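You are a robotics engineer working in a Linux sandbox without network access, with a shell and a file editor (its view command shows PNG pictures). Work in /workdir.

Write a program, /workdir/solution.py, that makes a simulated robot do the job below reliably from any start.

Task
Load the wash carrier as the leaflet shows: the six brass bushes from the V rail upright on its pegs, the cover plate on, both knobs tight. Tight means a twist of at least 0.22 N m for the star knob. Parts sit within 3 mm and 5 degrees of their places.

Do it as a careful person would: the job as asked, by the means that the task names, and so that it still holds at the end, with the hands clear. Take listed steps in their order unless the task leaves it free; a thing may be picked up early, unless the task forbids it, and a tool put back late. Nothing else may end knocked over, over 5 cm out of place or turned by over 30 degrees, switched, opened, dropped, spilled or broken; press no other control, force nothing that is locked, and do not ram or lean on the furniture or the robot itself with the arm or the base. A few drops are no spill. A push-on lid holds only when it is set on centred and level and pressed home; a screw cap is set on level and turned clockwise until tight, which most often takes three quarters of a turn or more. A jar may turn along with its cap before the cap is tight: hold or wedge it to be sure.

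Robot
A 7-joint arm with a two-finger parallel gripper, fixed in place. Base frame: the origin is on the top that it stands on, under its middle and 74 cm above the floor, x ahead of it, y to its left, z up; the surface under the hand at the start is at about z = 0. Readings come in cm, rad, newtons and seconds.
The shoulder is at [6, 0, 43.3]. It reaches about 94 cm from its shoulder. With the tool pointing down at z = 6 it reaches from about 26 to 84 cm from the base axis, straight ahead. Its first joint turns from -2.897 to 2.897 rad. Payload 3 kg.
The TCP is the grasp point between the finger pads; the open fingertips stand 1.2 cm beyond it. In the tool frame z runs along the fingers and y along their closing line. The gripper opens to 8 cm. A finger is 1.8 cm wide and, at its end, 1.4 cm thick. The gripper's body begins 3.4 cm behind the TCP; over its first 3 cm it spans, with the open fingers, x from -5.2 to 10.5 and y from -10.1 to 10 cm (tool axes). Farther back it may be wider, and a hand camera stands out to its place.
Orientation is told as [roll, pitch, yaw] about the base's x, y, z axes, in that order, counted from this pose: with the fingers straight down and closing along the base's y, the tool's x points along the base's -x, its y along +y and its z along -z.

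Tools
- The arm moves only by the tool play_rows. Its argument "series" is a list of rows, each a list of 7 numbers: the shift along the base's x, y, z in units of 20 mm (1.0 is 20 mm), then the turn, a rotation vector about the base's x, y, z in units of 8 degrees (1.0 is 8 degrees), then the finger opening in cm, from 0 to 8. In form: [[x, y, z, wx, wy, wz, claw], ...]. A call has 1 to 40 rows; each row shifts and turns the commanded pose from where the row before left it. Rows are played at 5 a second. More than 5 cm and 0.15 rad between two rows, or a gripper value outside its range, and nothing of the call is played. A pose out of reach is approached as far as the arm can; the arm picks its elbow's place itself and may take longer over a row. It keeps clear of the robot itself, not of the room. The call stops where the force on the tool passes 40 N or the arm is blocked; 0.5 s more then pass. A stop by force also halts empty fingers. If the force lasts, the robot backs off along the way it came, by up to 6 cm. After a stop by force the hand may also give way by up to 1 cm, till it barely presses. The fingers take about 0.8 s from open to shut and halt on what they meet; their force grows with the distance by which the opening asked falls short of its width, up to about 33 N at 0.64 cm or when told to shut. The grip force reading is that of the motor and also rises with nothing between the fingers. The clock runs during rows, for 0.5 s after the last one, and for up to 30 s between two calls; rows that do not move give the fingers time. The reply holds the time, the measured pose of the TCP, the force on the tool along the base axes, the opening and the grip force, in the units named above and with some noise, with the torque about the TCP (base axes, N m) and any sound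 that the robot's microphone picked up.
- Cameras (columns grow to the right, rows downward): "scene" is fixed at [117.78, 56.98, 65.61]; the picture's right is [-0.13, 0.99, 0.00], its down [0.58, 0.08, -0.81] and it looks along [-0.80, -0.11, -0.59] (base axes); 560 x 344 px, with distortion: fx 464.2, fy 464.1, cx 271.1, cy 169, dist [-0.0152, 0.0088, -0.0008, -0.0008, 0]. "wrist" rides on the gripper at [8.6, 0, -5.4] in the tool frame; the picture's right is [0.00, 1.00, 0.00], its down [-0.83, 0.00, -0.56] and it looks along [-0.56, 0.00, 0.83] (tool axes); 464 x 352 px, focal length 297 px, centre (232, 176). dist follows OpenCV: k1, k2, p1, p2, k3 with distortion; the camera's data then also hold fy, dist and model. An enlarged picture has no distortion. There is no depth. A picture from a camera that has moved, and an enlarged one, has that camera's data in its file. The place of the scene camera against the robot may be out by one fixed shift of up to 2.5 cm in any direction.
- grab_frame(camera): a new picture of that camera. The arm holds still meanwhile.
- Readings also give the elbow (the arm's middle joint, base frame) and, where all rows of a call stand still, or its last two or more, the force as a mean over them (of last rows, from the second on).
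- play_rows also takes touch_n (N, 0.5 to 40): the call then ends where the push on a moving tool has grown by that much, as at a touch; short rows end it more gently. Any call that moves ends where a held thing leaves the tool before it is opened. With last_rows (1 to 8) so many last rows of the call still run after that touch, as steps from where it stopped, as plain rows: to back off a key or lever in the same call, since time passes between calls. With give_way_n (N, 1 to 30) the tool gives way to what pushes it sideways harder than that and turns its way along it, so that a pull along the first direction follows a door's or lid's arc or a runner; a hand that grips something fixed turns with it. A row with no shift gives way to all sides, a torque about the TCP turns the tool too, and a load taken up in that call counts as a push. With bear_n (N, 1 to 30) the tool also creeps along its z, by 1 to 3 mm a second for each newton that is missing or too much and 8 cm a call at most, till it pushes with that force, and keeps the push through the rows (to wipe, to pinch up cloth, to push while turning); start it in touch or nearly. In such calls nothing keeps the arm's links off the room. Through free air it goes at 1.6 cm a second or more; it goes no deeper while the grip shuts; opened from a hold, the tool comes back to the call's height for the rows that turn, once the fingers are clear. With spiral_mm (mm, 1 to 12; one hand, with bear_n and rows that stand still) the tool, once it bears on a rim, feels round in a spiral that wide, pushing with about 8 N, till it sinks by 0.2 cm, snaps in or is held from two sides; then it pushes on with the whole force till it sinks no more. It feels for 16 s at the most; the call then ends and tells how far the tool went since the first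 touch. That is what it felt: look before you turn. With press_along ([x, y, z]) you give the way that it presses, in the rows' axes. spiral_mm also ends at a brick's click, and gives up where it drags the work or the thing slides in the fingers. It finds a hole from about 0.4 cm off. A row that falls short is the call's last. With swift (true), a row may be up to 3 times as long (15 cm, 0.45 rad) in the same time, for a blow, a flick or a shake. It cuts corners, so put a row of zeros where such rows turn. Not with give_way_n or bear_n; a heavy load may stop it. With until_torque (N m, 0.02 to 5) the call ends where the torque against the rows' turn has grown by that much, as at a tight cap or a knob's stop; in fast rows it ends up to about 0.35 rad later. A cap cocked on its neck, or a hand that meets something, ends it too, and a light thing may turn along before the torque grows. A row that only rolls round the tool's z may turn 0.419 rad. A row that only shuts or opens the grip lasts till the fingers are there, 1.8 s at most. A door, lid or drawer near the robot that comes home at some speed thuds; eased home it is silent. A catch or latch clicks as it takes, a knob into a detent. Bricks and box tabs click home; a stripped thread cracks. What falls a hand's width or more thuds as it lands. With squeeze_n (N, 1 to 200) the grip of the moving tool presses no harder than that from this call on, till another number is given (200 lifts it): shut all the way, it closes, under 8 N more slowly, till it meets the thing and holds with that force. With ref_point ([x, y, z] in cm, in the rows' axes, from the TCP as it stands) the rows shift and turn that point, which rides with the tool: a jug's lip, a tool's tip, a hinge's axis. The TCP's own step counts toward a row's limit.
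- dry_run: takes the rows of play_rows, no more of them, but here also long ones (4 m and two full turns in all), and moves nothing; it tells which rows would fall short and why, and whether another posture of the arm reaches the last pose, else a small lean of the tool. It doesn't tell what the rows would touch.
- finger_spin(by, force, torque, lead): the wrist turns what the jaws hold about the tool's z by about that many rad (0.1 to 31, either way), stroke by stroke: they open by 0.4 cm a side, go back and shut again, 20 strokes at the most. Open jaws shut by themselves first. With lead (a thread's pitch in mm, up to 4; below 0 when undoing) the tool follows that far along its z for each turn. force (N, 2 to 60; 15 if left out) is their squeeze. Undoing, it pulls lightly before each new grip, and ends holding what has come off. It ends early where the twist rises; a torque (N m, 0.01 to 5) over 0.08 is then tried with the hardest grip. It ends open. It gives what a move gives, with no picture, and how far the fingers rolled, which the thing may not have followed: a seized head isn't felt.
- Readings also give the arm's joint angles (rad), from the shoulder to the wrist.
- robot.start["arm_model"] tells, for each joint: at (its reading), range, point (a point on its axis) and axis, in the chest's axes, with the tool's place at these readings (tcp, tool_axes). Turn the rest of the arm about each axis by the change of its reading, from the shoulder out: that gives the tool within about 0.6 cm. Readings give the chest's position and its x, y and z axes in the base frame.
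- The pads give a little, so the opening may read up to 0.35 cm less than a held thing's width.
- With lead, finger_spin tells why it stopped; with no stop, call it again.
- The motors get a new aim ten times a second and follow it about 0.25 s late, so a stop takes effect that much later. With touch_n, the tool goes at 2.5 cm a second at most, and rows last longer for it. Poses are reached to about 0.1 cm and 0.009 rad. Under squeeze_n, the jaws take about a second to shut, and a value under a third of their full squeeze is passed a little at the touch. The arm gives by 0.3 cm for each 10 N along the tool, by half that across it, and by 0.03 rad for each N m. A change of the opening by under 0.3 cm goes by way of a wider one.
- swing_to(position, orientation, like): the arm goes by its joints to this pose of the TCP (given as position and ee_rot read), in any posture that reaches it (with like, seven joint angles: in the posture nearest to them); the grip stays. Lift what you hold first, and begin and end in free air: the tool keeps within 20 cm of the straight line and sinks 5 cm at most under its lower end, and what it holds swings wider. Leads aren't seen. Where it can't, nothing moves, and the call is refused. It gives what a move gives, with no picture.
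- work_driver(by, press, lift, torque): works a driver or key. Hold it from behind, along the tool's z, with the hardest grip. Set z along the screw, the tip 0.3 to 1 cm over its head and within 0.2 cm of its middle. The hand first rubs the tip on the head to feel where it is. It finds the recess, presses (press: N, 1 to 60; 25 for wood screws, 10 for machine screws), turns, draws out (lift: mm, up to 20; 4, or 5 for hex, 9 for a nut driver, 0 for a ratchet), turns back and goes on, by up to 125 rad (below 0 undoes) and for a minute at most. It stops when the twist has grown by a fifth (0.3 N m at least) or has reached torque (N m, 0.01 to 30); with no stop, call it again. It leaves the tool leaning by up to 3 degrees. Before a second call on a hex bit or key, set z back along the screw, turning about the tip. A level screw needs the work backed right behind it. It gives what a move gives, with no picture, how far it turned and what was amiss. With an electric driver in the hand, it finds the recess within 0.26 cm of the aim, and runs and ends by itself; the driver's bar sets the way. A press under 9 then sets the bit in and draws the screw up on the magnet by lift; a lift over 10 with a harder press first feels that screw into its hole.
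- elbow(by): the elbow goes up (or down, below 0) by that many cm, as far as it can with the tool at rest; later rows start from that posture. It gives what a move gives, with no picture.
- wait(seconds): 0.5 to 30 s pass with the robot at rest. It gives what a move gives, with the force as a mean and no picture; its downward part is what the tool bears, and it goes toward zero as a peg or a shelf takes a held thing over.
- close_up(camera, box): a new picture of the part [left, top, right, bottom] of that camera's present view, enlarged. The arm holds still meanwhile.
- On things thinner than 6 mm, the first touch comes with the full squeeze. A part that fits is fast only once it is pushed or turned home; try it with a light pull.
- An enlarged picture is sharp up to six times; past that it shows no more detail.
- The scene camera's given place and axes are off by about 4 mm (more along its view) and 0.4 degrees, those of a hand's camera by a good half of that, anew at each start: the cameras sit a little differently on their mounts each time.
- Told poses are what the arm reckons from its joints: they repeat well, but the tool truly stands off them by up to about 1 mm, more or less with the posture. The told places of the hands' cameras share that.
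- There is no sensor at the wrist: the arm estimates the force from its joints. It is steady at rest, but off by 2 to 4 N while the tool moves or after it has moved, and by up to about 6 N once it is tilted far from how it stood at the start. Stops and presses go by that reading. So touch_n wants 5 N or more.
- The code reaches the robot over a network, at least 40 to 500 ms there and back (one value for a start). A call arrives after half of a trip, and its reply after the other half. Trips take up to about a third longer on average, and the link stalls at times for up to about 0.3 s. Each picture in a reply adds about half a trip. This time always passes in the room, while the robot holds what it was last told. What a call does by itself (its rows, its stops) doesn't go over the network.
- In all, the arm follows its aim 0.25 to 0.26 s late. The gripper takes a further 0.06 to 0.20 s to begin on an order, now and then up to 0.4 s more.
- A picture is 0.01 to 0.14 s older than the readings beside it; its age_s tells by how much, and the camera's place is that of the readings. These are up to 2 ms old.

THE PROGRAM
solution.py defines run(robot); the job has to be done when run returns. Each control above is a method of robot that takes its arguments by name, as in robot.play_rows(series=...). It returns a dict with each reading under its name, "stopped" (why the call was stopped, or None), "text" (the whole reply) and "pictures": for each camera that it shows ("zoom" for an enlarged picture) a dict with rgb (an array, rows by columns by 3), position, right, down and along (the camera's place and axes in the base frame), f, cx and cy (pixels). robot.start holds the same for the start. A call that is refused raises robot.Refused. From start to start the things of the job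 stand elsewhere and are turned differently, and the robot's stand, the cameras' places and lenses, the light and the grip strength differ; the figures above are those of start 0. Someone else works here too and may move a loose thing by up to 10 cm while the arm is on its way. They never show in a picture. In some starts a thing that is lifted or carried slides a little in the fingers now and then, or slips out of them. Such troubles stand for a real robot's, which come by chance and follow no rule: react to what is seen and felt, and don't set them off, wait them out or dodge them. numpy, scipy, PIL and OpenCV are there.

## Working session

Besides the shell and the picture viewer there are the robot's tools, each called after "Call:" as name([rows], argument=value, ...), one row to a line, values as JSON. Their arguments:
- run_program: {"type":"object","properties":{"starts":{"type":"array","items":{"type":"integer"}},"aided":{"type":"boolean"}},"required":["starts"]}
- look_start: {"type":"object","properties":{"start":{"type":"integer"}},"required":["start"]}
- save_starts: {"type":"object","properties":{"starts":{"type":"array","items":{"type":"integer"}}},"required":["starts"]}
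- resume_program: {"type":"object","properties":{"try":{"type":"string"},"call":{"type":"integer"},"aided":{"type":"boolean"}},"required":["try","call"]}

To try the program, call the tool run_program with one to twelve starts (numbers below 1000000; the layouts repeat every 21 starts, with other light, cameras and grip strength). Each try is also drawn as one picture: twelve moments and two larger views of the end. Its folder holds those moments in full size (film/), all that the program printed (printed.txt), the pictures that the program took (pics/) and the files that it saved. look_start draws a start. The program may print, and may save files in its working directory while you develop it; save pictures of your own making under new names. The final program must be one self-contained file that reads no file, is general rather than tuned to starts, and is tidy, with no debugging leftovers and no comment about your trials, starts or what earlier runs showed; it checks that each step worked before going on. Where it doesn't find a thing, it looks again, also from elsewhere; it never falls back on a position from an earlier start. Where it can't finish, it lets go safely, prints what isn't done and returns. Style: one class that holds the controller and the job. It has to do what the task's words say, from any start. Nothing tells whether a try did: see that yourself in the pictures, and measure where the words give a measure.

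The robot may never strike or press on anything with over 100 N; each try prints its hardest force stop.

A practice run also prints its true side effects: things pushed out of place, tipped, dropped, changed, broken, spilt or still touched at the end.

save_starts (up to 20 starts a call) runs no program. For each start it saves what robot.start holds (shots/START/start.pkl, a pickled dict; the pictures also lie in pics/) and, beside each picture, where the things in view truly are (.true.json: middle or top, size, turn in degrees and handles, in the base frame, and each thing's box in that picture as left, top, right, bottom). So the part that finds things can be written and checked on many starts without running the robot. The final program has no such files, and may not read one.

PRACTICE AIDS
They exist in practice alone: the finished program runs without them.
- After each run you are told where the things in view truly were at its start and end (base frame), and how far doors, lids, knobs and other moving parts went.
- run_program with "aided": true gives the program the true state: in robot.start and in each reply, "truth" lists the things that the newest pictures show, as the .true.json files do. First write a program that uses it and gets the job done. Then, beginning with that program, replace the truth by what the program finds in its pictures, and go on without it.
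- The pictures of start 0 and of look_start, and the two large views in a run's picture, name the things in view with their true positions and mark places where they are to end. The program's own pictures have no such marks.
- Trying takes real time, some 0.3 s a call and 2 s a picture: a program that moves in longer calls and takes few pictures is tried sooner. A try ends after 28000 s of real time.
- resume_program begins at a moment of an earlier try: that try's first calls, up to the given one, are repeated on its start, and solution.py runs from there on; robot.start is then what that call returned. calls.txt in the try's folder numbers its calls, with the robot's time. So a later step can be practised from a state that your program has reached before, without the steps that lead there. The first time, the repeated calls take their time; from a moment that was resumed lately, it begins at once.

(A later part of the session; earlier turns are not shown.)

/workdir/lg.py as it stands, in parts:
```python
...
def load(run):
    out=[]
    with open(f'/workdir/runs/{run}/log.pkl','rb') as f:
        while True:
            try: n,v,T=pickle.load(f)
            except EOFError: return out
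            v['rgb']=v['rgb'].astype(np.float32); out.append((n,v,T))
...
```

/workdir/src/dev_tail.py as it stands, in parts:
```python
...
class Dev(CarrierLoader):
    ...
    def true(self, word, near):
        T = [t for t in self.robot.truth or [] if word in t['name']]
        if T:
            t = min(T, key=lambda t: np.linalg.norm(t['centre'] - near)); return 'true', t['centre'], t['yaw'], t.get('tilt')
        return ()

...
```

```bash
cd /workdir && grep -v '^  *fit\|^fit' runs/028_start32/log.txt | cut -c1-200 | tail -150; cat src/dev_tail.py
```

```text
    plans stand 384 60 4.9s cost 2.1 room 1.6 [-0.89  0.89 -0.16  1.62  0.2   0.65 -2.73]
32 86s swing stand<<module>  p [27.84, -45.03, 16.37] r [-2.64 -3.72 61.59] f [0.9, 0.5, -1.0] gap 3.47 20.6 
33 88s swing stand<<module>  p [40.52, -58.39, 10.47] r [-0.17 -0.11 90.01] f [-0.1, -0.3, -0.4] gap 3.47 21.0 
    held knob True moved [ 0.18  0.04 -0.21] 0.0 at [ 40.48 -58.64   9.17] 90.0 tilt 0.2 true [40.5, -58.6, 10.1] -30.0 1
37 92s play_ lower<set_down  p [40.48, -58.25, 3.86] r [-0.17  0.29 90.01] f [0.9, 0.1, 0.1] gap 3.47 21.3 
38 94s play_ lower<set_down {'touch_n': 13.0} p [40.58, -58.34, 1.5] r [ 0.17  0.   90.01] f [0.1, 2.3, 8.3] gap 3.47 20.7 
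39 96s play_ grip<release  p [40.56, -58.32, 1.49] r [ 0.17  0.   90.01] f [1.2, -0.3, -0.4] gap 5.58 0.1 
40 99s play_ stand<<module>  p [40.52, -58.23, 12.89] r [ 0.17  0.   90.01] f [1.3, -1.3, -0.8] gap 5.58 0.1 
    plans look_from 32 30 0.1s cost 0.4 room 5.5 [-0.71  0.74 -0.2   1.73 -0.53  0.71 -1.23]
41 102s swing look_from<locate_knob  p [44.06, -54.88, 16.76] r [-0.17 27.27 44.92] f [1.6, -1.0, -0.8] gap 5.58 0.0 
    plans knob_plans 344 39 1.5s cost 0.2 room 1.4 [-0.86  0.98 -0.11  1.27 -0.33  1.25 -0.74]
44 108s swing pick_knob<pretend  p [40.6, -58.55, 15.33] r [-0.17 30.14 -2.29] f [2.8, 0.7, -0.8] gap 5.58 0.1 
46 113s play_ pick_knob<pretend {'touch_n': 20} p [40.57, -58.46, 6.26] r [-0.11 29.68 -2.12] f [1.2, -0.8, -0.7] gap 5.58 0.0 
48 116s play_ pick_knob<pretend {'touch_n': 13.0} p [40.58, -58.43, 1.73] r [ 0.29 30.08 -2.01] f [1.6, -1.4, -0.1] gap 5.58 0.1 
49 118s play_ grip<take  p [40.59, -58.43, 1.74] r [ 0.29 30.08 -1.89] f [1.2, -1.1, -0.1] gap 3.43 21.1 
50 122s play_ pick_knob<pretend  p [40.59, -58.49, 15.25] r [ 0.29 30.08 -1.89] f [1.5, -1.2, -1.5] gap 3.43 21.0 
    plans stand 0 0 0.0s
    plans stand 384 56 4.8s cost 2.0 room 0.9 [-1.22  0.93  0.16  1.53  0.21  0.8  -2.06]
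51 129s swing stand<pretend  p [40.52, -58.43, 10.47] r [ -0.11 -17.02  44.92] f [-0.1, 0.1, -1.2] gap 3.43 20.9 
54 132s play_ lower<set_down  p [40.57, -58.48, 3.96] r [ -0.11 -16.9   44.92] f [0.3, -0.3, -0.3] gap 3.43 21.1 
55 135s play_ lower<set_down {'touch_n': 13.0} p [40.51, -58.55, 1.95] r [ -0.11 -16.9   45.44] f [-0.3, 0.0, 0.2] gap 3.43 21.1 stopped in row 7: the force on the tool changed by as much as was asked
56 136s play_ grip<release  p [40.51, -58.54, 1.94] r [  0.   -16.9   45.44] f [0.0, 0.4, -0.8] gap 5.66 0.1 
57 139s play_ stand<pretend  p [39.9, -59.07, 13.38] r [ -0.11 -16.9   44.92] f [0.2, 0.4, -0.2] gap 5.66 0.1 
    plans look_from 32 30 0.2s cost 0.3 room 5.5 [-0.81  0.74 -0.09  1.73 -0.64  0.75 -1.17]
58 142s swing look_from<locate_knob  p [44.06, -54.89, 16.7] r [-0.11 26.99 44.98] f [0.2, -0.3, -0.3] gap 5.66 0.0 
    plans knob_plans 384 24 1.9s cost 4.0 room 1.4 [-0.81  1.04 -0.07  1.19 -0.54  1.39 -0.75]
61 149s swing pick_knob<pretend  p [41.66, -57.4, 15.27] r [-0.29 41.83  6.82] f [2.1, -1.0, -0.5] gap 5.66 0.0 
63 153s play_ pick_knob<pretend {'touch_n': 20} p [41.66, -57.41, 6.34] r [ 0.17 42.23  7.16] f [1.3, -0.4, -0.6] gap 5.66 0.2 
65 157s play_ pick_knob<pretend {'touch_n': 13.0} p [41.69, -57.38, 1.81] r [ 0.23 42.11  7.73] f [1.4, -1.1, -1.0] gap 5.66 0.1 
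66 159s play_ grip<take  p [41.69, -57.38, 1.82] r [ 0.23 42.11  7.73] f [1.5, -1.1, -0.8] gap 3.43 21.0 
67 162s play_ pick_knob<pretend  p [41.71, -57.36, 15.29] r [ 0.11 41.6   7.16] f [0.6, -0.8, -1.7] gap 3.43 21.0 
    plans stand 0 0 0.0s
    plans stand 384 39 5.7s cost 2.1 room 0.9 [-1.28  0.98  0.18  1.43  0.39  0.97 -2.21]
68 172s swing stand<pretend  p [40.76, -58.29, 10.67] r [  0.11 -28.99  45.21] f [-1.0, -0.2, -0.6] gap 3.43 21.0 
71 174s play_ lower<set_down  p [40.68, -58.25, 4.23] r [ -0.4  -29.11  44.98] f [0.0, -0.2, -1.5] gap 3.43 20.5 
72 176s play_ lower<set_down {'touch_n': 13.0} p [40.78, -58.36, 2.02] r [  0.   -28.76  44.92] f [-1.8, 2.0, 9.9] gap 3.43 20.7 
73 179s play_ grip<release  p [40.76, -58.36, 2.02] r [  0.11 -28.76  44.92] f [-0.2, -1.2, -0.9] gap 5.66 0.1 
74 182s play_ stand<pretend  p [39.65, -59.25, 12.81] r [  0.4  -28.99  44.63] f [-0.3, 0.4, -1.4] gap 5.66 0.2 
    plans look_from 32 30 0.1s cost 0.4 room 5.7 [-0.79  0.73 -0.11  1.73 -0.62  0.74 -1.18]
75 185s swing look_from<locate_knob  p [44.3, -54.7, 16.91] r [ 0.11 27.33 44.86] f [0.1, -0.7, -0.7] gap 5.66 0.0 
    plans knob_plans 460 29 1.9s cost 3.9 room 1.0 [-0.78  1.02 -0.08  1.24 -0.53  1.37 -0.74]
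78 191s swing pick_knob<pretend  p [42.33, -56.34, 15.27] r [-0.06 42.    7.79] f [2.5, -1.3, -2.3] gap 5.66 0.1 
80 196s play_ pick_knob<pretend {'touch_n': 20} p [42.3, -56.18, 6.34] r [ 0.   42.11  8.37] f [2.9, -0.8, -1.3] gap 5.66 0.0 
82 199s play_ pick_knob<pretend {'touch_n': 13.0} p [42.31, -56.37, 1.77] r [ 0.   42.11  7.91] f [2.6, -1.7, -1.0] gap 5.66 0.1 
83 201s play_ grip<take  p [42.3, -56.35, 1.81] r [-0.11 42.11  7.91] f [2.7, -1.1, -1.8] gap 3.39 21.4 
84 205s play_ pick_knob<pretend  p [42.26, -56.27, 15.26] r [-0.11 42.11  7.91] f [1.1, -0.3, -2.0] gap 3.39 20.6 
    plans stand 0 0 0.0s
    plans stand 384 39 4.5s cost 2.1 room 0.9 [-1.28  0.98  0.18  1.43  0.39  0.97 -2.2 ]
85 213s swing stand<pretend  p [40.75, -58.23, 10.71] r [  0.   -29.22  44.98] f [0.4, 0.3, -1.0] gap 3.39 20.7 
88 215s play_ lower<set_down  p [40.76, -58.25, 4.13] r [ -0.4  -28.76  45.21] f [-1.0, -0.6, -1.9] gap 3.39 21.4 
89 217s play_ lower<set_down {'touch_n': 13.0} p [40.76, -58.35, 1.95] r [  0.11 -29.28  45.03] f [-0.7, 1.6, 9.4] gap 3.39 21.1 
90 219s play_ grip<release  p [40.74, -58.35, 1.95] r [  0.11 -29.22  44.98] f [0.4, -0.9, 0.5] gap 5.62 0.1 
91 222s play_ stand<pretend  p [39.78, -59.16, 12.84] r [  0.4  -28.71  44.69] f [-0.4, 0.6, -2.0] gap 5.62 0.0 
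    plans look_from 32 30 0.1s cost 0.4 room 5.7 [-0.79  0.73 -0.11  1.73 -0.62  0.74 -1.18]
92 225s swing look_from<locate_knob  p [44.35, -54.61, 16.89] r [-0.17 27.22 45.09] f [1.1, -0.2, -0.8] gap 5.62 0.1 
    plans knob_plans 600 60 2.1s cost 8.3 room 1.6 [-0.83  0.8  -0.2   1.66  0.02  0.64  1.23]
95 234s swing pick_knob<pretend  p [41.22, -59.18, 15.11] r [  -0.11   -7.73 -127.08] f [0.9, -0.1, -0.2] gap 5.62 0.0 
97 239s play_ pick_knob<pretend {'touch_n': 20} p [41.24, -59.3, 6.15] r [   0.23   -8.08 -127.02] f [0.2, 1.3, -0.9] gap 5.62 0.1 
99 242s play_ pick_knob<pretend {'touch_n': 13.0} p [41.24, -59.25, 1.69] r [   0.23   -8.08 -127.02] f [1.4, 0.1, -0.1] gap 5.62 0.0 
100 243s play_ grip<take  p [41.22, -59.21, 1.69] r [  -0.11   -8.37 -126.91] f [1.4, -0.7, -0.3] gap 3.47 20.6 
101 247s play_ pick_knob<pretend  p [41.23, -59.23, 15.02] r [  -0.06   -7.68 -126.91] f [0.0, -0.2, -1.2] gap 3.47 21.1 
    plans stand 0 0 0.0s
    plans stand 384 22 4.3s cost 2.7 room 1.0 [-1.61  0.39 -0.03  2.71 -0.06  0.85 -0.02]
102 254s swing stand<pretend  p [3.49, -20.69, 10.7] r [  0.23  45.78 -89.73] f [0.3, -1.5, -2.7] gap 3.47 21.1 
105 257s play_ lower<set_down  p [3.47, -20.78, 4.24] r [  0.06  46.07 -89.84] f [0.1, -1.5, -2.6] gap 3.47 21.2 
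106 259s play_ lower<set_down {'touch_n': 13.0} p [3.46, -20.77, 1.66] r [ -0.29  46.18 -90.53] f [0.9, -2.6, 3.4] gap 3.47 21.0 
107 261s play_ grip<release  p [3.46, -20.77, 1.66] r [ -0.4   46.12 -90.47] f [1.1, -2.5, -1.0] gap 5.58 0.1 
108 264s play_ stand<pretend  p [3.53, -22.94, 12.66] r [ -0.4   46.12 -90.47] f [0.8, -0.9, -1.4] gap 5.58 0.1 
    plans look_from 32 11 0.1s cost 0.4 room 10.3 [-1.61  0.05 -0.04  2.83 -0.05  0.73 -0.03]
109 266s swing look_from<locate_knob  p [3.5, -25.84, 16.97] r [  0.11  27.27 -90.07] f [-0.6, -1.7, -1.9] gap 5.58 0.0 
    plans knob_plans 1000 60 5.0s cost 22.6 room 1.2 [-1.79  0.24  0.14  2.73 -0.16  0.7  -3.13]
112 279s swing pick_knob<right  p [3.77, -27.48, 13.49] r [ -0.11 -30.02  93.79] f [1.3, -1.1, -1.3] gap 5.58 0.1 
114 284s play_ pick_knob<right {'touch_n': 20} p [3.42, -23.01, 5.64] r [ -0.11 -30.14  93.68] f [-0.3, -1.6, -0.7] gap 5.58 0.1 
116 288s play_ pick_knob<right {'touch_n': 13.0} p [3.24, -20.41, 1.76] r [  0.52 -30.02  93.91] f [0.7, -1.4, -1.3] gap 5.58 0.1 
117 289s play_ grip<take  p [3.25, -20.41, 1.76] r [  0.52 -30.02  94.02] f [0.7, -1.7, -1.5] gap 3.35 21.0 
118 293s play_ pick_knob<right  p [3.78, -27.49, 13.45] r [ -0.11 -29.91  93.79] f [1.4, -0.5, -1.2] gap 3.35 20.8 
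    plans stand 0 0 0.0s
    plans stand 384 22 4.7s cost 2.3 room 1.5 [-1.61  0.36 -0.04  2.76 -0.06  0.83 -0.02]
119 swing_to REFUSED it found no way there; nothing moved
121 307s play_ stand<right  p [3.48, -20.09, 11.34] r [ 18.79  40.91 -62.11] f [2.3, -1.5, -1.7] gap 3.35 21.0 
122 309s play_ stand<right  p [3.41, -19.14, 11.24] r [ -0.29  46.29 -89.9 ] f [1.1, -2.2, -1.6] gap 3.35 20.9 
    held knob True moved [ 0.14  0.1  -0.28] 0.0 at [  3.52 -19.68  11.59] 89.5 tilt 103.7 true [3.4, -18.5, 11.3] 33.0 104
126 312s play_ lower<set_down  p [3.44, -19.14, 4.38] r [ -0.11  45.78 -90.18] f [2.5, -1.4, -1.9] gap 3.35 20.6 
127 314s play_ lower<set_down {'touch_n': 13.0} p [3.42, -19.17, 1.83] r [ -0.11  45.89 -90.3 ] f [1.9, -1.2, 3.1] gap 3.35 21.5 
128 316s play_ grip<release  p [3.42, -19.19, 1.83] r [ -0.23  45.78 -90.3 ] f [1.5, -1.3, -1.0] gap 5.58 0.1 
129 319s play_ stand<right  p [3.35, -21.13, 12.96] r [  0.52  46.18 -89.67] f [1.4, -1.9, -2.2] gap 5.58 0.0 
    plans look_from 32 8 0.1s cost 0.8 room 8.6 [-1.61 -0.01 -0.05  2.91 -0.06  0.71 -0.03]
130 321s swing look_from<locate_knob  p [3.51, -23.26, 17.15] r [ -0.23  27.39 -89.9 ] f [1.5, -0.2, -1.1] gap 5.58 0.2 
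    plans knob_plans 316 53 1.5s cost 16.5 room 1.0 [-1.88  0.21  0.19  2.79 -0.18  0.67  0.02]
133 327s swing pick_knob<right  p [2.91, -25.36, 13.49] r [  0.    30.14 -87.89] f [2.2, -1.3, -0.4] gap 5.58 0.0 
135 332s play_ pick_knob<right {'touch_n': 20} p [2.73, -20.84, 5.62] r [  0.    30.14 -87.49] f [1.5, -1.9, -1.6] gap 5.58 0.0 
137 335s play_ pick_knob<right {'touch_n': 13.0} p [2.48, -18.64, 1.79] r [  0.11  29.68 -87.38] f [1.0, -1.3, -1.2] gap 5.58 0.1 
138 336s play_ grip<take  p [2.48, -18.65, 1.8] r [  0.11  29.56 -87.38] f [1.1, -1.0, -1.2] gap 3.35 21.4 
139 340s play_ pick_knob<right  p [2.93, -25.37, 13.39] r [  0.    30.08 -87.89] f [1.1, -1.2, -2.3] gap 3.35 21.3 
    plans stand 0 0 0.0s
    plans stand 384 22 4.5s cost 1.7 room 1.2 [-1.68  0.37  0.02  2.76 -0.1   0.82  0.01]
140 346s swing stand<right  p [3.56, -19.18, 10.94] r [  0.    46.18 -89.9 ] f [0.9, -1.2, -2.5] gap 3.35 21.3 
    held knob True moved [ 0.08  0.03 -0.02] 0.0 at [  3.59 -20.61  10.59] -89.9 tilt 73.6 true [3.5, -19.4, 10.7] -132.0 73
144 349s play_ lower<set_down  p [3.45, -19.2, 4.31] r [  0.11  45.78 -89.78] f [1.7, -2.0, -1.5] gap 3.35 20.8 
145 351s play_ lower<set_down {'touch_n': 13.0} p [3.45, -19.16, 1.91] r [  0.23  45.78 -89.78] f [0.5, -2.0, -1.3] gap 3.35 21.2 stopped in row 7: the force on the tool changed by as much as was aske
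146 353s play_ grip<release  p [3.45, -19.15, 1.91] r [  0.23  45.78 -89.78] f [0.8, -1.7, -1.7] gap 5.58 0.1 
147 356s play_ stand<right  p [3.41, -21.35, 12.95] r [  0.11  46.24 -90.41] f [1.5, -2.4, -1.3] gap 5.58 0.0 
    plans look_from 32 9 0.1s cost 0.6 room 9.6 [-1.61  0.01 -0.04  2.88 -0.06  0.72 -0.03]
148 358s swing look_from<locate_knob  p [3.53, -24.32, 17.1] r [ -0.17  27.1  -90.13] f [1.2, -1.9, -1.0] gap 5.58 0.0 
    plans knob_plans 316 52 1.5s cost 16.7 room 1.0 [-1.8   0.21  0.13  2.79 -0.12  0.67  0.02]
151 363s swing pick_knob<right  p [3.38, -25.4, 13.49] r [  0.    29.97 -90.07] f [-0.1, -0.6, -1.2] gap 5.58 0.0 
153 368s play_ pick_knob<right {'touch_n': 20} p [3.51, -20.79, 5.61] r [  0.    30.02 -89.5 ] f [0.9, -0.9, -1.4] gap 5.58 0.0 
155 371s play_ pick_knob<right {'touch_n': 13.0} p [3.43, -18.66, 1.85] r [  0.    30.08 -90.01] f [0.6, -0.7, -1.9] gap 5.58 0.2 
156 373s play_ grip<take  p [3.43, -18.66, 1.86] r [  0.    29.97 -90.01] f [0.3, -0.6, -1.5] gap 3.35 21.3 
157 376s play_ pick_knob<right  p [3.43, -25.33, 13.45] r [  0.    30.08 -90.01] f [1.4, -0.6, -1.4] gap 3.35 21.4 
    plans stand 0 0 0.0s
    plans stand 384 22 4.3s cost 1.6 room 1.3 [-1.67  0.36  0.01  2.75 -0.09  0.83  0.  ]
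158 382s swing stand<right  p [3.5, -19.2, 11.03] r [  0.11  45.78 -90.07] f [1.2, -2.2, -0.3] gap 3.35 21.9 
    held knob True moved [ 0.09  0.09 -0.09] 0.0 at [  3.59 -20.63  10.62] -90.4 tilt 73.9 true [3.5, -19.5, 10.8] -135.0 74
162 385s play_ lower<set_down  p [3.39, -19.2, 4.36] r [  0.    46.18 -89.95] f [-1.3, -1.5, -1.4] gap 3.35 21.1 
163 387s play_ lower<set_down {'touch_n': 13.0} p [3.41, -19.21, 1.93] r [  0.11  46.29 -89.61] f [1.2, -1.3, 3.2] gap 3.35 21.1 
164 389s play_ grip<release  p [3.42, -19.24, 1.93] r [  0.11  46.18 -89.61] f [1.1, -2.1, -1.3] gap 5.54 0.0 
165 392s play_ stand<right  p [3.4, -21.33, 12.81] r [  0.11  46.01 -90.18] f [1.9, -2.0, -2.1] gap 5.54 0.0 
    plans look_from 32 9 0.1s cost 0.6 room 9.6 [-1.66  0.01  0.    2.88 -0.06  0.72 -0.03]
166 394s swing look_from<locate_knob  p [3.52, -24.28, 17.13] r [  0.17  27.22 -90.18] f [1.0, -0.2, -1.1] gap 5.54 0.0 
    plans knob_plans 316 50 1.4s cost 16.7 room 1.0 [-1.8   0.2   0.12  2.79 -0.12  0.67  0.02]
169 399s swing pick_knob<right  p [3.41, -25.36, 13.49] r [ -0.11  29.97 -90.3 ] f [1.5, -1.9, -1.6] gap 5.54 0.0 
171 404s play_ pick_knob<right {'touch_n': 20} p [3.42, -20.81, 5.65] r [ -0.11  29.91 -90.3 ] f [1.5, -2.8, -0.6] gap 5.54 0.0 
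173 407s play_ pick_knob<right {'touch_n': 13.0} p [3.5, -18.7, 1.79] r [ -0.11  30.02 -90.3 ] f [1.8, -2.5, -0.2] gap 5.54 0.2 
174 409s play_ grip<take  p [3.5, -18.71, 1.77] r [  0.4   29.97 -89.78] f [0.7, -1.8, -0.2] gap 3.35 20.8 
175 413s play_ pick_knob<right  p [3.48, -25.34, 13.5] r [ -0.23  30.31 -90.13] f [1.1, -0.2, -1.7] gap 3.35 21.4 
    plans stand 0 0 0.0s
    plans stand 384 22 5.4s cost 1.7 room 1.2 [-1.67  0.37  0.01  2.75 -0.09  0.83  0.  ]
176 419s swing stand<right  p [3.51, -19.17, 10.96] r [  0.11  46.01 -89.9 ] f [0.2, -2.4, -1.2] gap 3.35 21.3 
    held knob True moved [ 0.03  0.09 -0.19] 0.0 at [  3.6  -20.67  10.68] -90.3 tilt 73.6 true [3.5, -19.5, 10.8] -138.0 74
180 422s play_ lower<set_down  p [3.4, -19.2, 4.22] r [  0.11  45.89 -89.9 ] f [1.1, -1.6, -1.2] gap 3.35 21.1 
181 425s play_ lower<set_down {'touch_n': 13.0} p [3.4, -19.18, 1.82] r [  0.    45.89 -90.01] f [1.0, 0.0, 8.4] gap 3.35 21.3 
182 426s play_ grip<release  p [3.4, -19.22, 1.82] r [  0.11  45.84 -90.01] f [0.6, -1.3, -0.9] gap 5.58 0.1 
183 430s play_ stand<right  p [3.43, -21.23, 12.65] r [  0.11  46.24 -90.01] f [0.6, -2.1, -1.1] gap 5.58 0.1 
    plans look_from 32 9 0.1s cost 0.6 room 9.6 [-1.66  0.01 -0.    2.88 -0.06  0.72 -0.03]
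184 431s swing look_from<locate_knob  p [3.49, -24.25, 17.14] r [ -0.11  27.39 -90.18] f [0.6, -1.5, -1.3] gap 5.58 0.0 
    plans knob_plans 316 50 1.5s cost 16.5 room 1.0 [-1.83  0.21  0.14  2.79 -0.13  0.67  0.02]
187 437s swing pick_knob<right  p [3.08, -25.3, 13.51] r [  0.11  30.08 -90.01] f [0.5, -1.8, -1.6] gap 5.58 0.1 
189 442s play_ pick_knob<right {'touch_n': 20} p [3.05, -20.82, 5.64] r [  0.11  30.08 -90.01] f [1.1, -1.2, -1.4] gap 5.58 0.1 
191 445s play_ pick_knob<right {'touch_n': 13.0} p [2.92, -18.67, 1.76] r [  0.11  30.08 -90.13] f [1.3, -1.1, 0.1] gap 5.58 0.0 
192 446s play_ grip<take  p [2.98, -18.64, 1.77] r [  0.11  30.02 -90.13] f [1.5, -0.8, -0.4] gap 3.39 20.8 
193 450s play_ pick_knob<right  p [3.08, -25.28, 13.48] r [ -0.29  29.79 -90.3 ] f [2.0, -0.9, -2.4] gap 3.39 21.0 
    plans stand 0 0 0.0s
    plans stand 384 22 4.6s cost 1.8 room 1.1 [-1.67  0.37  0.01  2.75 -0.09  0.82  0.  ]
194 456s swing stand<right  p [3.54, -19.14, 10.91] r [  0.    46.01 -90.18] f [0.9, -2.3, -0.9] gap 3.39 21.0 
    held knob True moved [-0.    0.08 -0.07] 0.0 at [  3.61 -20.62  10.56] -90.2 tilt 73.6 true [3.5, -19.4, 10.8] -161.0 74
198 459s play_ lower<set_down  p [3.44, -19.25, 4.32] r [  0.    46.18 -89.78] f [1.7, -1.0, -0.6] gap 3.39 21.0 
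199 461s play_ lower<set_down {'touch_n': 13.0} p [3.4, -19.13, 1.87] r [  0.11  45.66 -89.67] f [0.9, -0.7, 4.3] gap 3.39 20.5 
200 463s play_ grip<release  p [3.4, -19.16, 1.87] r [  0.11  45.66 -89.67] f [0.6, -0.7, -2.0] gap 5.62 0.0 
201 466s play_ stand<right  p [3.41, -21.16, 12.75] r [  0.11  46.01 -90.18] f [-0.2, -1.8, -2.2] gap 5.62 0.1 


import os, pickle, sys, time, traceback
np.set_printoptions(precision=2, suppress=True, linewidth=200)


class Proxy:
    def __init__(self, robot, calls):
        self.r, self.calls, self.start, self.Refused, self.truth = robot, calls, robot.start, robot.Refused, robot.start.get('truth')
        self.log = open('log.txt', 'a', buffering=1)

    def __getattr__(self, name):
        def call(**k):
            self.calls += 1
            f = sys._getframe(1); names = []
            while f and len(names) < 9:
                names.append(f.f_code.co_name); f = f.f_back
            self.who = [n for n in names if n not in ('play', 'move', 'picture', 'go', 'swing', 'as_view', '<lambda>', 'run', 'work', 'attempt', 'do_job')][:2]
            try:
                r = getattr(self.r, name)(**k)
            except self.Refused as e:
                print(self.calls, name, 'REFUSED', e, file=self.log); raise
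            if name in ('grab_frame', 'close_up'):
                self.truth = r.get('truth')
            elif name == 'dry_run':
                if 'fall short' in r['text']: print(self.calls, 'dry', r['text'][:200], file=self.log)
            else:
                opt = {a: b for a, b in k.items() if a not in ('series', 'position', 'orientation', 'like')}
                print(self.calls, '%.0fs' % r['time'], name[:5], '<'.join(self.who), opt or '', 'p', r['position'], 'r', np.array(r['ee_rot']) / DEG, 'f', r['wrist_force'], 'gap', r['finger_gap'], r['grip_force'], r['stopped'] or '',
                      *[l for l in r['text'].split('\n') if l.split(':')[0] not in r and not l.startswith(('joint', 'chest', 'elbow', 'ee_', 'pos')) and l.strip() and len(l) < 400 and 'truth' not in l], file=self.log)
            return r
        return call


class Dev(CarrierLoader):
    def pr(self, *a):
        print('   ', *a, file=self.robot.log)

    def as_view(self, picture):
        v = super().as_view(picture)
        R = self.robot
        with open('log.pkl', 'ab') as f:
            pickle.dump((f"{R.calls} {'<'.join(getattr(R, 'who', []) if 'who' in R.__dict__ else [])}",
                         {**v, 'rgb': picture['rgb'], 'open': v['open'].astype(bool), 'tool': self.tool, 'state': self.state(False)}, R.truth), f)
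        return v

    def state(self, full=True):
        skip = ('robot', 'reply', 'view', 'tool', 'joints', 'gap', 'force', 'stopped') + (() if full else ('mat', 'hand_body'))
        return pickle.loads(pickle.dumps({k: v for k, v in self.__dict__.items() if k not in skip and not callable(v)}))

    def mark(self, name):
        pickle.dump(self.state(), open(f'state_{self.robot.calls}.pkl', 'wb'))
        print(f'== {self.robot.calls} {name}', file=self.robot.log)

    def true(self, word, near):
        T = [t for t in self.robot.truth or [] if word in t['name']]
        if T:
            t = min(T, key=lambda t: np.linalg.norm(t['centre'] - near)); return 'true', t['centre'], t['yaw'], t.get('tilt')
        return ()

    def measure_held(self):
        before = self.held
        super().measure_held(); ok = self.held is not before; w = self.tool @ self.held
        self.pr('held', self.holding, ok, 'moved', self.held[:3, 3] - before[:3, 3], '%.1f' % (apart(before, self.held)[1] / DEG), 'at', w[:3, 3], '%.1f tilt %.1f' % (yaw_of(w) / DEG, tilt_of(w) / DEG), *self.true(self.holding, w[:3, 3]))
        return ok

    def look_at_knob(self, axes, shifts):
        a, k = super().look_at_knob(axes, shifts)
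        self.pr('knob on stud', a[:2, 3], k[:3, 3], 'gap %.2f' % (k[2, 3] - KNOB_SEAT), *self.true('knob', k[:3, 3]), 'cover', *self.true('cover', k[:3, 3]))
        return a, k

    def best_of(self, views, parts, *a, **k):
        r = super().best_of(views, parts, *a, **k)
        if sys._getframe(1).f_code.co_name != '<genexpr>': self.pr('best', sys._getframe(1).f_code.co_name, '%.2f' % r[1])
        return r

    def fit(self, views, parts, frame, *a, **k):
        r = super().fit(views, parts, frame, *a, **k)
        self.pr('fit', sys._getframe(1).f_code.co_name, '%.2f' % r[1], r[0][:3, 3], '%.2f' % (yaw_of(r[0]) / DEG), 'by', r[0][:3, 3] - frame[:3, 3])
        return r

    def plans(self, options, *a, **k):
        t = time.process_time(); r = super().plans(options, *a, **k)
        self.pr('plans', sys._getframe(1).f_code.co_name, len(options), len(r), '%.1fs' % (time.process_time() - t), *(['cost %.1f room %.1f' % (r[0]['cost'], r[0]['room']), r[0]['posture']] if r else []))
        return r

    def need(self, condition, setback):
        if not condition: self.pr('SETBACK', setback)
        CarrierLoader.need(condition, setback)


for _name in ('survey', 'calibrate', 'load_bush', 'put_cover_on', 'fetch_cover', 'seat_cover', 'put_knob_on', 'start_knob', 'run_down', 'tighten', 'let_go', 'park_knobs', 'tighten_knobs'):
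    def _wrap(name):
        def method(self, *a, **k):
            self.mark(f'{name} {a if all(isinstance(x, int) for x in a) else ""}')
            return getattr(CarrierLoader, name)(self, *a, **k)
        return method
    if hasattr(CarrierLoader, _name): setattr(Dev, _name, _wrap(_name))


def run(robot):
    proxy = Proxy(robot, 0)
    resumed = robot.start['time'] > 0
    if resumed:
        proxy.start = {**robot.start, 'pictures': robot.grab_frame(camera='wrist')['pictures']}
    m = Dev(proxy)
    if resumed:
        best = None
        for line in open('/workdir/resume.txt'):
            name, n = line.split(); f = f'/workdir/runs/{name}/state_{n}.pkl'
            s = pickle.load(open(f, 'rb'))
            if np.allclose(s['model_angles'], m.model_angles, atol=1e-3) and np.allclose(s['camera_on_tool'], m.camera_on_tool, atol=0.08): best = f, s, int(n)
        print('state', best[0]); m.__dict__.update({k: v for k, v in best[1].items() if k not in m.__dict__ or type(v) == type(m.__dict__[k]) or m.__dict__[k] is None or v is None}); proxy.calls = best[2] + 1
    try:
        exec(open('/workdir/dev_main.py').read(), {**globals(), 'm': m, 'resumed': resumed})
    except Exception:
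        traceback.print_exc(file=sys.stdout, limit=-3)
```

```bash
cd /workdir && grep -v '^  *fit\|^fit' runs/028_start25/log.txt | cut -c1-190 | awk '$1+0>=118 || f{f=1;print}' | head -70; cat runs/028_start25/printed.txt | head -40; ls runs/028_start25 runs/028_start25/film
```

```text
118 264s play_ pick_knob<pretend  p [26.52, -62.47, 15.26] r [  0.17 -30.08 157.39] f [-2.0, 2.3, -1.1] gap 3.37 27.8 
    plans stand 0 0 0.0s
    plans stand 384 40 4.7s cost 3.1 room 0.9 [-1.46  1.04  0.01  1.33  0.6   1.38  0.59]
119 275s swing stand<pretend  p [23.8, -60.16, 10.73] r [  -0.17   46.07 -135.1 ] f [-2.6, 4.2, -1.2] gap 3.37 28.0 
122 277s play_ lower<set_down  p [23.8, -60.25, 4.12] r [   0.29   45.84 -134.59] f [-2.7, 3.1, -0.1] gap 3.37 28.4 
123 279s play_ lower<set_down {'touch_n': 13.0} p [23.84, -60.27, 2.15] r [   0.23   45.89 -135.22] f [-0.4, 2.5, 1.5] gap 3.37 28.3 stopped in row 7: the force on the tool changed by as muc
124 280s play_ grip<release  p [23.85, -60.17, 2.12] r [   0.23   45.78 -135.22] f [-2.9, 1.6, 1.6] gap 5.66 0.1 
125 283s play_ stand<pretend  p [22.24, -61.7, 12.79] r [  -0.17   46.07 -135.1 ] f [-3.4, 2.1, -2.9] gap 5.66 0.0 
    plans look_from 32 32 0.1s cost 0.1 room 17.5 [-1.43  0.84 -0.02  1.48  0.42  1.17  0.67]
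126 284s swing look_from<locate_knob  p [20.19, -63.81, 16.88] r [   0.23   27.39 -135.1 ] f [-3.0, 2.2, -0.8] gap 5.66 0.1 
    plans knob_plans 772 57 4.2s cost 6.4 room 1.2 [-1.12  0.66  0.04  1.99 -1.21  0.67 -0.81]
129 294s swing pick_knob<pretend  p [29.26, -54.83, 12.71] r [ 0.17 35.98 44.69] f [-2.8, 0.5, -0.5] gap 5.66 0.1 
131 298s play_ pick_knob<pretend {'touch_n': 20} p [25.48, -58.6, 5.48] r [ 0.11 35.92 44.4 ] f [-0.6, -0.6, -1.7] gap 5.66 0.0 
133 301s play_ pick_knob<pretend {'touch_n': 13.0} p [23.59, -60.4, 1.75] r [-0.29 36.33 44.69] f [0.2, 0.4, -1.5] gap 5.66 0.0 
134 303s play_ grip<take  p [23.6, -60.41, 1.76] r [-0.29 36.33 44.69] f [0.3, 0.7, -1.6] gap 3.37 27.9 
135 306s play_ pick_knob<pretend  p [29.18, -54.81, 12.72] r [ 0.   36.04 44.46] f [0.1, -0.7, -1.4] gap 3.37 27.7 
    plans stand 0 0 0.0s
    plans stand 384 60 4.5s cost 1.7 room 1.4 [-1.57  0.9   0.27  1.63  0.41  0.78 -2.1 ]
136 314s swing stand<pretend  p [26.98, -62.3, 10.74] r [  0.17 -28.99  22.52] f [-2.9, 2.9, -1.1] gap 3.37 28.4 
139 316s play_ lower<set_down  p [26.99, -62.31, 4.26] r [ -0.29 -28.76  22.4 ] f [-1.4, 1.7, -2.2] gap 3.37 28.0 
140 318s play_ lower<set_down {'touch_n': 13.0} p [26.88, -62.3, 1.61] r [  0.   -29.16  22.69] f [-2.4, 2.5, 0.8] gap 3.37 28.0 
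141 319s play_ grip<release  p [26.88, -62.3, 1.61] r [  0.   -29.16  22.69] f [-1.5, 3.0, 1.6] gap 5.55 0.1 
142 322s play_ stand<pretend  p [25.62, -62.84, 13.38] r [  0.   -29.16  22.57] f [-1.6, 2.7, -0.7] gap 5.55 0.3 
    plans look_from 32 32 0.1s cost 0.4 room 9.1 [-1.03  0.87 -0.06  1.44 -0.42  1.12 -0.84]
143 324s swing look_from<locate_knob  p [31.94, -62.35, 16.9] r [ 0.   27.5   0.11] f [-3.5, -0.3, 0.4] gap 5.55 0.0 
    plans knob_plans 1000 47 5.1s cost 22.2 room 1.2 [-1.49  0.85  0.17  1.54  0.4   1.04 -2.28]
146 334s swing pick_knob<right  p [26.87, -62.16, 15.25] r [  0.23 -30.19  37.59] f [-3.4, 1.5, -0.5] gap 5.55 0.1 
148 339s play_ pick_knob<right {'touch_n': 20} p [26.8, -62.12, 6.34] r [ -0.17 -29.91  37.7 ] f [-1.4, 2.2, -1.2] gap 5.55 0.0 
150 342s play_ pick_knob<right {'touch_n': 13.0} p [26.94, -62.04, 1.69] r [ -0.17 -29.91  37.7 ] f [-1.0, 1.5, -0.3] gap 5.55 0.1 
151 343s play_ grip<take  p [26.93, -62.04, 1.69] r [ -0.17 -29.91  37.7 ] f [-0.6, 2.4, -0.5] gap 3.4 28.1 
152 346s play_ pick_knob<right  p [26.91, -62.17, 15.35] r [  0.23 -30.19  37.36] f [-1.4, -0.2, -1.7] gap 3.4 27.5 
    plans stand 0 0 0.0s
    plans stand 384 52 4.4s cost 1.7 room 1.4 [-1.03  0.92 -0.13  1.6  -0.92  0.94 -0.82]
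153 354s swing stand<right  p [23.87, -63.54, 11.14] r [-0.29 46.29 22.23] f [0.2, -0.3, -0.6] gap 3.4 28.5 
    held knob True moved [ 0.01 -0.02 -0.13] 0.0 at [ 24.42 -63.33  11.34] -158.4 tilt 103.8 true [23.3, -63.8, 11.2] 112.0 104
157 356s play_ lower<set_down  p [23.8, -63.62, 4.6] r [ 0.4  45.72 22.92] f [-1.5, 2.2, 0.1] gap 3.4 27.7 
158 358s play_ lower<set_down {'touch_n': 13.0} p [23.74, -63.66, 1.89] r [-0.17 45.89 22.4 ] f [-0.5, 1.7, -0.6] gap 3.4 27.8 
159 359s play_ grip<release  p [23.74, -63.66, 1.89] r [-0.17 45.89 22.4 ] f [0.3, 1.2, 0.2] gap 5.62 0.1 
160 362s play_ stand<right  p [25.75, -62.71, 13.22] r [-0.17 45.89 22.52] f [-1.3, -0.3, -1.2] gap 5.62 0.1 
    plans look_from 32 31 0.1s cost 0.1 room 11.2 [-1.15  0.85  0.02  1.46 -0.5   1.1  -0.85]
161 364s swing look_from<locate_knob  p [27.97, -63.96, 17.1] r [ 0.11 27.62 -0.11] f [-0.6, 1.5, -1.1] gap 5.62 0.1 
    plans look_from 32 29 0.1s cost 0.1 room 20.1 [-1.14  0.69  0.01  1.47 -0.47  1.24 -0.92]
164 367s swing look_from<locate_knob  p [28.05, -63.94, 27.17] r [ 0.   27.62  0.  ] f [-3.1, 1.2, 0.4] gap 5.62 0.0 
== 166 let_go ()
167 371s play_ grip<release  p [28.04, -63.93, 27.12] r [ 0.   27.62  0.  ] f [-2.2, 1.1, 0.0] gap 7.1 0.0 
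168 373s play_ let_go<method {'touch_n': 20} p [28.04, -63.93, 29.97] r [ 0.   27.62  0.  ] f [-0.8, 1.3, -1.8] gap 7.1 0.0 
== 168 survey ()
169 375s play_ survey<method  p [28.03, -63.92, 39.99] r [ 0.   27.62  0.11] f [-0.9, 0.9, -1.8] gap 7.1 0.1 
    plans look_from 12 9 0.1s cost 1.2 room 13.9 [-1.25 -0.82  0.15  2.66 -0.1   1.22 -1.9 ]
170 378s swing look_from<survey  p [18.41, -29.6, 48.82] r [ 0.   12.38 44.98] f [-1.2, 1.1, -0.1] gap 7.1 0.1 
    plans look_from 12 10 0.0s cost 0.6 room 25.0 [-0.65  0.59  0.01  1.1  -0.48  1.52 -1.39]
172 381s swing look_from<survey  p [57.34, -50.09, 49.18] r [ 0.11 27.33 45.21] f [-1.4, 1.2, -0.1] gap 7.1 0.0 
    best find_leaflet 0.94
    best find_rim 0.13
    best find_rim 0.12
    best find_rim 0.13
    best find_rim 0.09
    best find_rim 0.14
    best find_rim 0.15
    plans look_from 32 0 0.0s
    plans look_from 32 0 0.0s
  seen tilt 0 [  9.51 -28.6    1.1 ] true [9.5, -28.6, 1.1] 127.0 0
  seen tilt 0 [ 26.5  -62.54   1.1 ] true [26.5, -62.5, 1.1] 142.0 0
case 45 81s
  seen tilt 41 [ 27.18 -62.48   1.41] true [27.2, -62.5, 1.4] 162.0 41
  seen tilt 0 [ 26.49 -62.53   1.1 ] true [26.4, -62.5, 1.1] 180.0 0
case 90 152s
  seen tilt 92 [ 24.03 -60.41   1.78] true [24.0, -60.3, 1.7] -33.0 93
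  seen tilt 0 [ 26.58 -62.5    1.1 ] true [26.5, -62.5, 1.1] 59.0 0
case 180 239s
  seen tilt 93 [ 23.86 -60.14   1.79] true [23.8, -60.1, 1.7] 135.0 93
  seen tilt 180 [ 26.86 -62.16   1.1 ] true [26.8, -62.2, 1.1] 128.0 180
  setback what looked like a knob is none, or has been moved
Traceback (most recent call last):
  File "<string>", line 16, in right
  File "<string>", line 12, in look
  File "solution.py", line 1615, in locate_knob
    raise RuntimeError('what looked like a knob is none, or has been moved')
RuntimeError: what looked like a knob is none, or has been moved

During handling of the above exception, another exception occurred:

Traceback (most recent call last):
  File "<string>", line 16, in right
  File "<string>", line 12, in look
  File "solution.py", line 1615, in locate_knob
    raise RuntimeError('what looked like a knob is none, or has been moved')
RuntimeError: what looked like a knob is none, or has been moved
runs/028_start25:
calls.txt
film
film.png
log.pkl
log.txt
pics
printed.txt
solution.py
state_0.pkl
state_11.pkl
state_166.pkl
state_168.pkl

runs/028_start25/film:
00_0s.png
01_26s.png
02_52s.png
03_71s.png
04_94s.png
05_123s.png
06_150s.png
07_187s.png
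08_220s.png
09_275s.png
10_334s.png
11_381s.png
```

```bash
cd /workdir && python3 tmp/show.py 028_start25 | tail -12; cat tmp/show.py
```

```text
[(0, '0 '), (1, '3 find_rail<survey'), (2, '5 find_rail<survey'), (3, '7 find_rail<survey'), (4, '9 look_from<survey'), (5, '11 look_from<survey'), (6, '13 look_from<calibrate'), (7, '15 look_from<calibrate'), (8, '17 look_from<calibrate'), (9, '19 look_from<calibrate'), (10, '21 look_from<locate_knob'), (11, '22 close_up<locate_knob'), (12, '27 close_up<pick_knob'), (13, '33 close_up<measure_held'), (14, '34 stand<<module>'), (15, '40 look_from<locate_knob'), (16, '41 close_up<locate_knob'), (17, '45 close_up<pick_knob'), (18, '51 stand<pretend'), (19, '57 look_from<locate_knob'), (20, '58 close_up<locate_knob'), (21, '62 close_up<pick_knob'), (22, '68 close_up<measure_held'), (23, '69 stand<right'), (24, '75 look_from<locate_knob'), (25, '76 close_up<locate_knob'), (26, '80 close_up<pick_knob'), (27, '86 stand<pretend'), (28, '92 look_from<locate_knob'), (29, '93 close_up<locate_knob'), (30, '97 close_up<pick_knob'), (31, '103 close_up<measure_held'), (32, '104 stand<right'), (33, '110 look_from<locate_knob'), (34, '111 close_up<locate_knob'), (35, '115 close_up<pick_knob'), (36, '121 stand<pretend'), (37, '127 look_from<locate_knob'), (38, '128 close_up<locate_knob'), (39, '132 close_up<pick_knob'), (40, '138 stand<pretend'), (41, '144 look_from<locate_knob'), (42, '145 close_up<locate_knob'), (43, '149 close_up<pick_knob'), (44, '155 close_up<measure_held'), (45, '156 stand<right'), (46, '162 look_from<locate_knob'), (47, '163 close_up<locate_knob'), (48, '165 look_from<locate_knob'), (49, '166 close_up<locate_knob'), (50, '171 look_from<survey'), (51, '173 look_from<survey')]
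import sys; sys.path.insert(0,'/workdir')
from off import *
run=sys.argv[1]; L=views(run); sel=sys.argv[2:]
if not sel: print([(i,e[0]) for i,e in enumerate(L)]); sys.exit()
ims=[]
for k in sel:
    e=L[int(k)]; im=np.clip(e[1]['rgb']*e[1]['state']['gain'],0,255).astype(np.uint8).copy(); cv2.putText(im,e[0][:40],(3,14),0,0.45,(255,255,0),1); ims.append(im)
lg.save('tmp/s.png',ims,2 if len(ims)<=4 else 3,1.3 if len(ims)<=4 else 1)
```

```bash
cd /workdir && python3 tmp/show.py 028_start25 45 46 48 51
```

```text
(no output)
```

View /workdir/tmp/s.png

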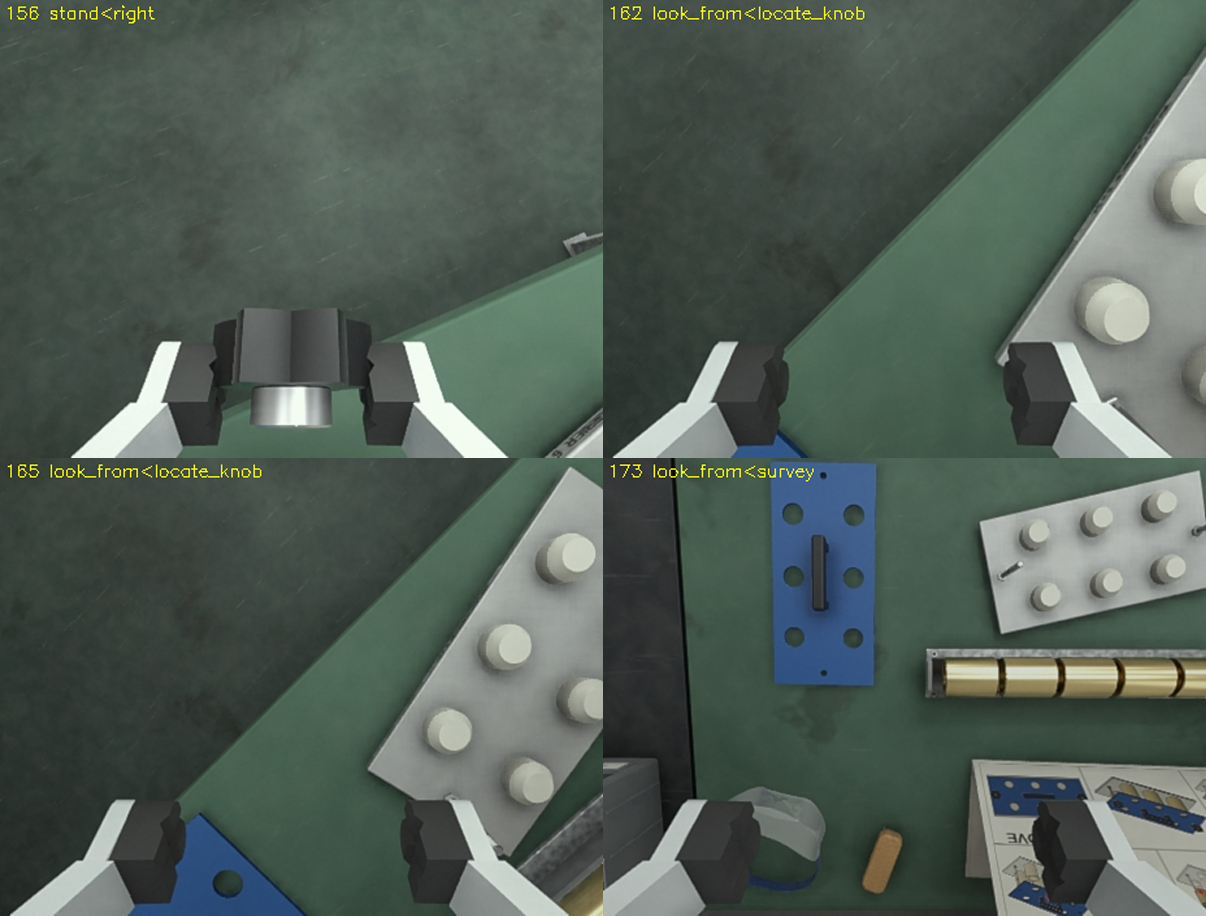

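```bash
cd /workdir && cat off.py; cat tmp/st.py tmp/d.py; ls shots | head -30; python3 - <<'E'
import json,glob
f=sorted(glob.glob('shots/0/pics/*.true.json'))
print(f)
for t in json.load(open(f[0])) if isinstance(json.load(open(f[0])),list) else json.load(open(f[0])).items(): print(str(t)[:200])
E
```

```text
import sys; sys.path.insert(0,'/workdir')
import solution as S, fake, numpy as np, lg, cv2, time
from solution import *
np.set_printoptions(precision=2,suppress=True,linewidth=200)
def fresh(i):
    f=fake.Fake(i%21 if i%21<20 else 0,S); m=S.CarrierLoader(f); f.m=m; return m
def old(v,m):
    return {'rgb':v['rgb']*m.gain,'told':v['told'],'focal':float(np.ravel(v['focal'])[0]),'centre':v['centre'],'open':v['open'].astype(np.float32),'tool':v.get('tool')}
def xyw(f): return None if f is None else np.array([*f[:3,3],yaw_of(f)/DEG])
def draw(m,v,parts,frame,im=None,col=(255,0,0)):
    im=np.clip(v['rgb'],0,255).astype(np.uint8).copy() if im is None else im
    for o in parts:
        e=o(place(inverse(frame),m.eye(v)[:3,3]))
        for p in m.project(v,place(frame,e[:,:3])): cv2.circle(im,tuple(np.clip(p*8,-9999,99999).round().astype(int)),7,col,-1,cv2.LINE_AA,3)
    return im
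def top(m,spots=()):
    im=np.zeros((*CHART.shape[:2],3),np.uint8); im[m.mat]=(40,120,60)
    im[distance_to(m.solids(('table','clutter')),CHART+UP*0.3)<0]=(200,200,200)
    if m.clutter: im[distance_to(m.clutter,CHART+UP*0.3)<0]=(200,80,0)
    for k in m.knobs: im[np.linalg.norm(CHART-k[:3,3],axis=2)<2]=(255,0,255)
    for k in m.bushes: im[np.linalg.norm((CHART-k[:3,3])[...,:2],axis=2)<2]=(255,200,0)
    for s,c in spots: im[np.linalg.norm(CHART[...,:2]-s,axis=2)<0.8]=(0,255,255)
    return im
def views(run):
    return lg.load(run)
def restore(run,entry):
    n,v,T=entry; m=fresh(int(run.split('start')[1])); m.__dict__.update(v['state']); m.tool=v['tool']
    v={**v,'rgb':v['rgb']*m.gain,'open':v['open'].astype(np.float32)}; m.view=v
    return m,v
import sys; sys.path.insert(0,'/workdir')
from off import *
import pickle
def state(run,n):
    m=fresh(int(run.split('start')[1])); m.__dict__.update(pickle.load(open(f'runs/{run}/state_{n}.pkl','rb'))); return m
if __name__=='__main__':
  ims=[]
  for run,n in (('025_start23',253),('025_start26',245),('025_start24',248)):
    m=state(run,n)
    if m.held is None: m.holding='knob'; m.hold(inverse(tool_pose((0,0,1.6),0,-42*DEG)@pose((0,0,-0.5)))); m.knobs.pop(0)
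    m.joints=np.array([0,0.3,0,2.5,0,0.6,0])
    spots=m.free_spots(KNOB_RADIUS); print(run,[(s.round().tolist(),round(float(c),1)) for s,c in spots])
    O=[m.standing_option(s,c,h) for s,c in spots for h in np.arange(16)*np.pi/8]
    S=m.solids()
    tip=m.room([o['poses'][1] for o in O],m.fingers(5.6),S); body=m.room([o['poses'][1] for o in O],m.hand_body,S)
    print(' tip',np.percentile(tip,[10,50,90]),'body',np.percentile(body,[10,50,90]), m.held[:3,3])
    P=m.plans(O,5.6); print(len(P))
    ims.append(cv2.resize(top(m,spots)[60:320,40:400],None,fx=1.3,fy=1.3,interpolation=0))
  lg.save('tmp/s.png',ims,3,1)
import sys; sys.path.insert(0,'.')
from off import *
import lay
def setup(i):
    m=fresh(i); T=lay.things(i); g=lambda n:[t for t in T if t['name']==n]
    bs=np.array([t['centre'] for t in g('brass bush')]); c=g('wash carrier')[0]
    d=bs[-1]-bs[0]; y=np.round(np.arctan2(d[1],d[0])/(np.pi/4))*np.pi/4
    ax=np.array([np.cos(y),np.sin(y),0]); far=bs[np.argmax(np.linalg.norm(bs[:,:2]-(6,0),axis=1))]; ax*=np.sign(ax[:2]@(far[:2]-(6,0)))
    mid=far-ax*19
    m.rail=flat(*mid[:2],y)
    if place(inverse(m.rail),c['centre'])[1]>0: m.rail=m.rail@flat(0,0,np.pi)
    m.carrier=flat(*c['centre'][:2],yaw_of(m.rail)+wrap(c['yaw']*DEG-yaw_of(m.rail),np.pi))
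    cv=g('blue cover plate'); m.cover=flat(*cv[0]['centre'][:2],cv[0]['yaw']*DEG) if cv else None
    lf=g('leaflet'); m.leaflet=flat(*lf[0]['centre'][:2],yaw_of(m.rail)+wrap(lf[0]['yaw']*DEG-yaw_of(m.rail),np.pi))@pose((0,-9.65,0)) if lf else None
    m.knobs=[flat(*k['centre'][:2],k['yaw']*DEG) for k in g('star knob')]; m.filled=list(range(6)); m.clutter=[]
    return m
def grasps(m,cover,leans,rolls,rise=3,offs=(0,)):
    o=[]
    for side in (0,np.pi):
        for l in leans:
            for r in rolls:
              for off in offs:
                G=tool_pose(place(cover,(off,0,HANDLE_MIDDLE)),yaw_of(cover)+side,l*DEG,r*DEG)
                o.append({'cost':abs(l)*0.02+abs(r)*0.1,'poses':[shifted(G,UP*rise),G],'d':(side>0,l,r,off)})
    return o
if __name__=='__main__':
  for i in range(20):
    m=setup(i)
    if m.cover is None: print(i,'no cover'); continue
    o=m.cover[:3,3]-m.shoulder; r=np.hypot(*o[:2]); rel=abs(wrap(yaw_of(m.cover)-np.arctan2(o[1],o[0]),np.pi))/DEG
    a=m.plans(grasps(m,m.cover,(0,12,-12,24,-24,-34),(0,)),5,('handle',))
    b=m.plans(grasps(m,m.cover,(0,12,-12,24,-24,-34),(0,6,-6,12,-12,18,-18,24,-24,30,-30)),5,('handle',))
    pts=place(m.cover,shell((-15.5,-7.3,0.3),(15.5,7.3,0.3)))
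    S_=m.solids(('table','plate','handle')); inward=-unit(o*(1,1,0))
    room=[d for d in np.arange(0,15,0.5) if distance_to(S_,pts+inward*d).min()<0.3]
    print(i,'r %.1f rel %.0f'%(r,rel),'room',room[:1],'| flat',[(p['d'],round(p['cost'],1),round(p['posture'][3],2)) for p in a[:1]],'| rolled',[(p['d'],round(p['cost'],1),round(p['posture'][3],2),round(float(p['room']),1)) for p in b[:2]])
0
1
10
11
12
13
14
15
16
17
18
19
2
3
4
5
6
7
8
9
['shots/0/pics/000_scene.true.json', 'shots/0/pics/000_wrist.true.json']
('time_s', 0.0)
('things', [{'name': 'wash carrier', 'centre': [42.3, 37.1, 5.2], 'size': [31.0, 16.0, 10.3], 'yaw': 31.0, 'tilt': 0, 'foot_top_z': [0.0, 10.3], 'box': [177, 133, 296, 263]}, {'name': 'brass bush', 'c
```

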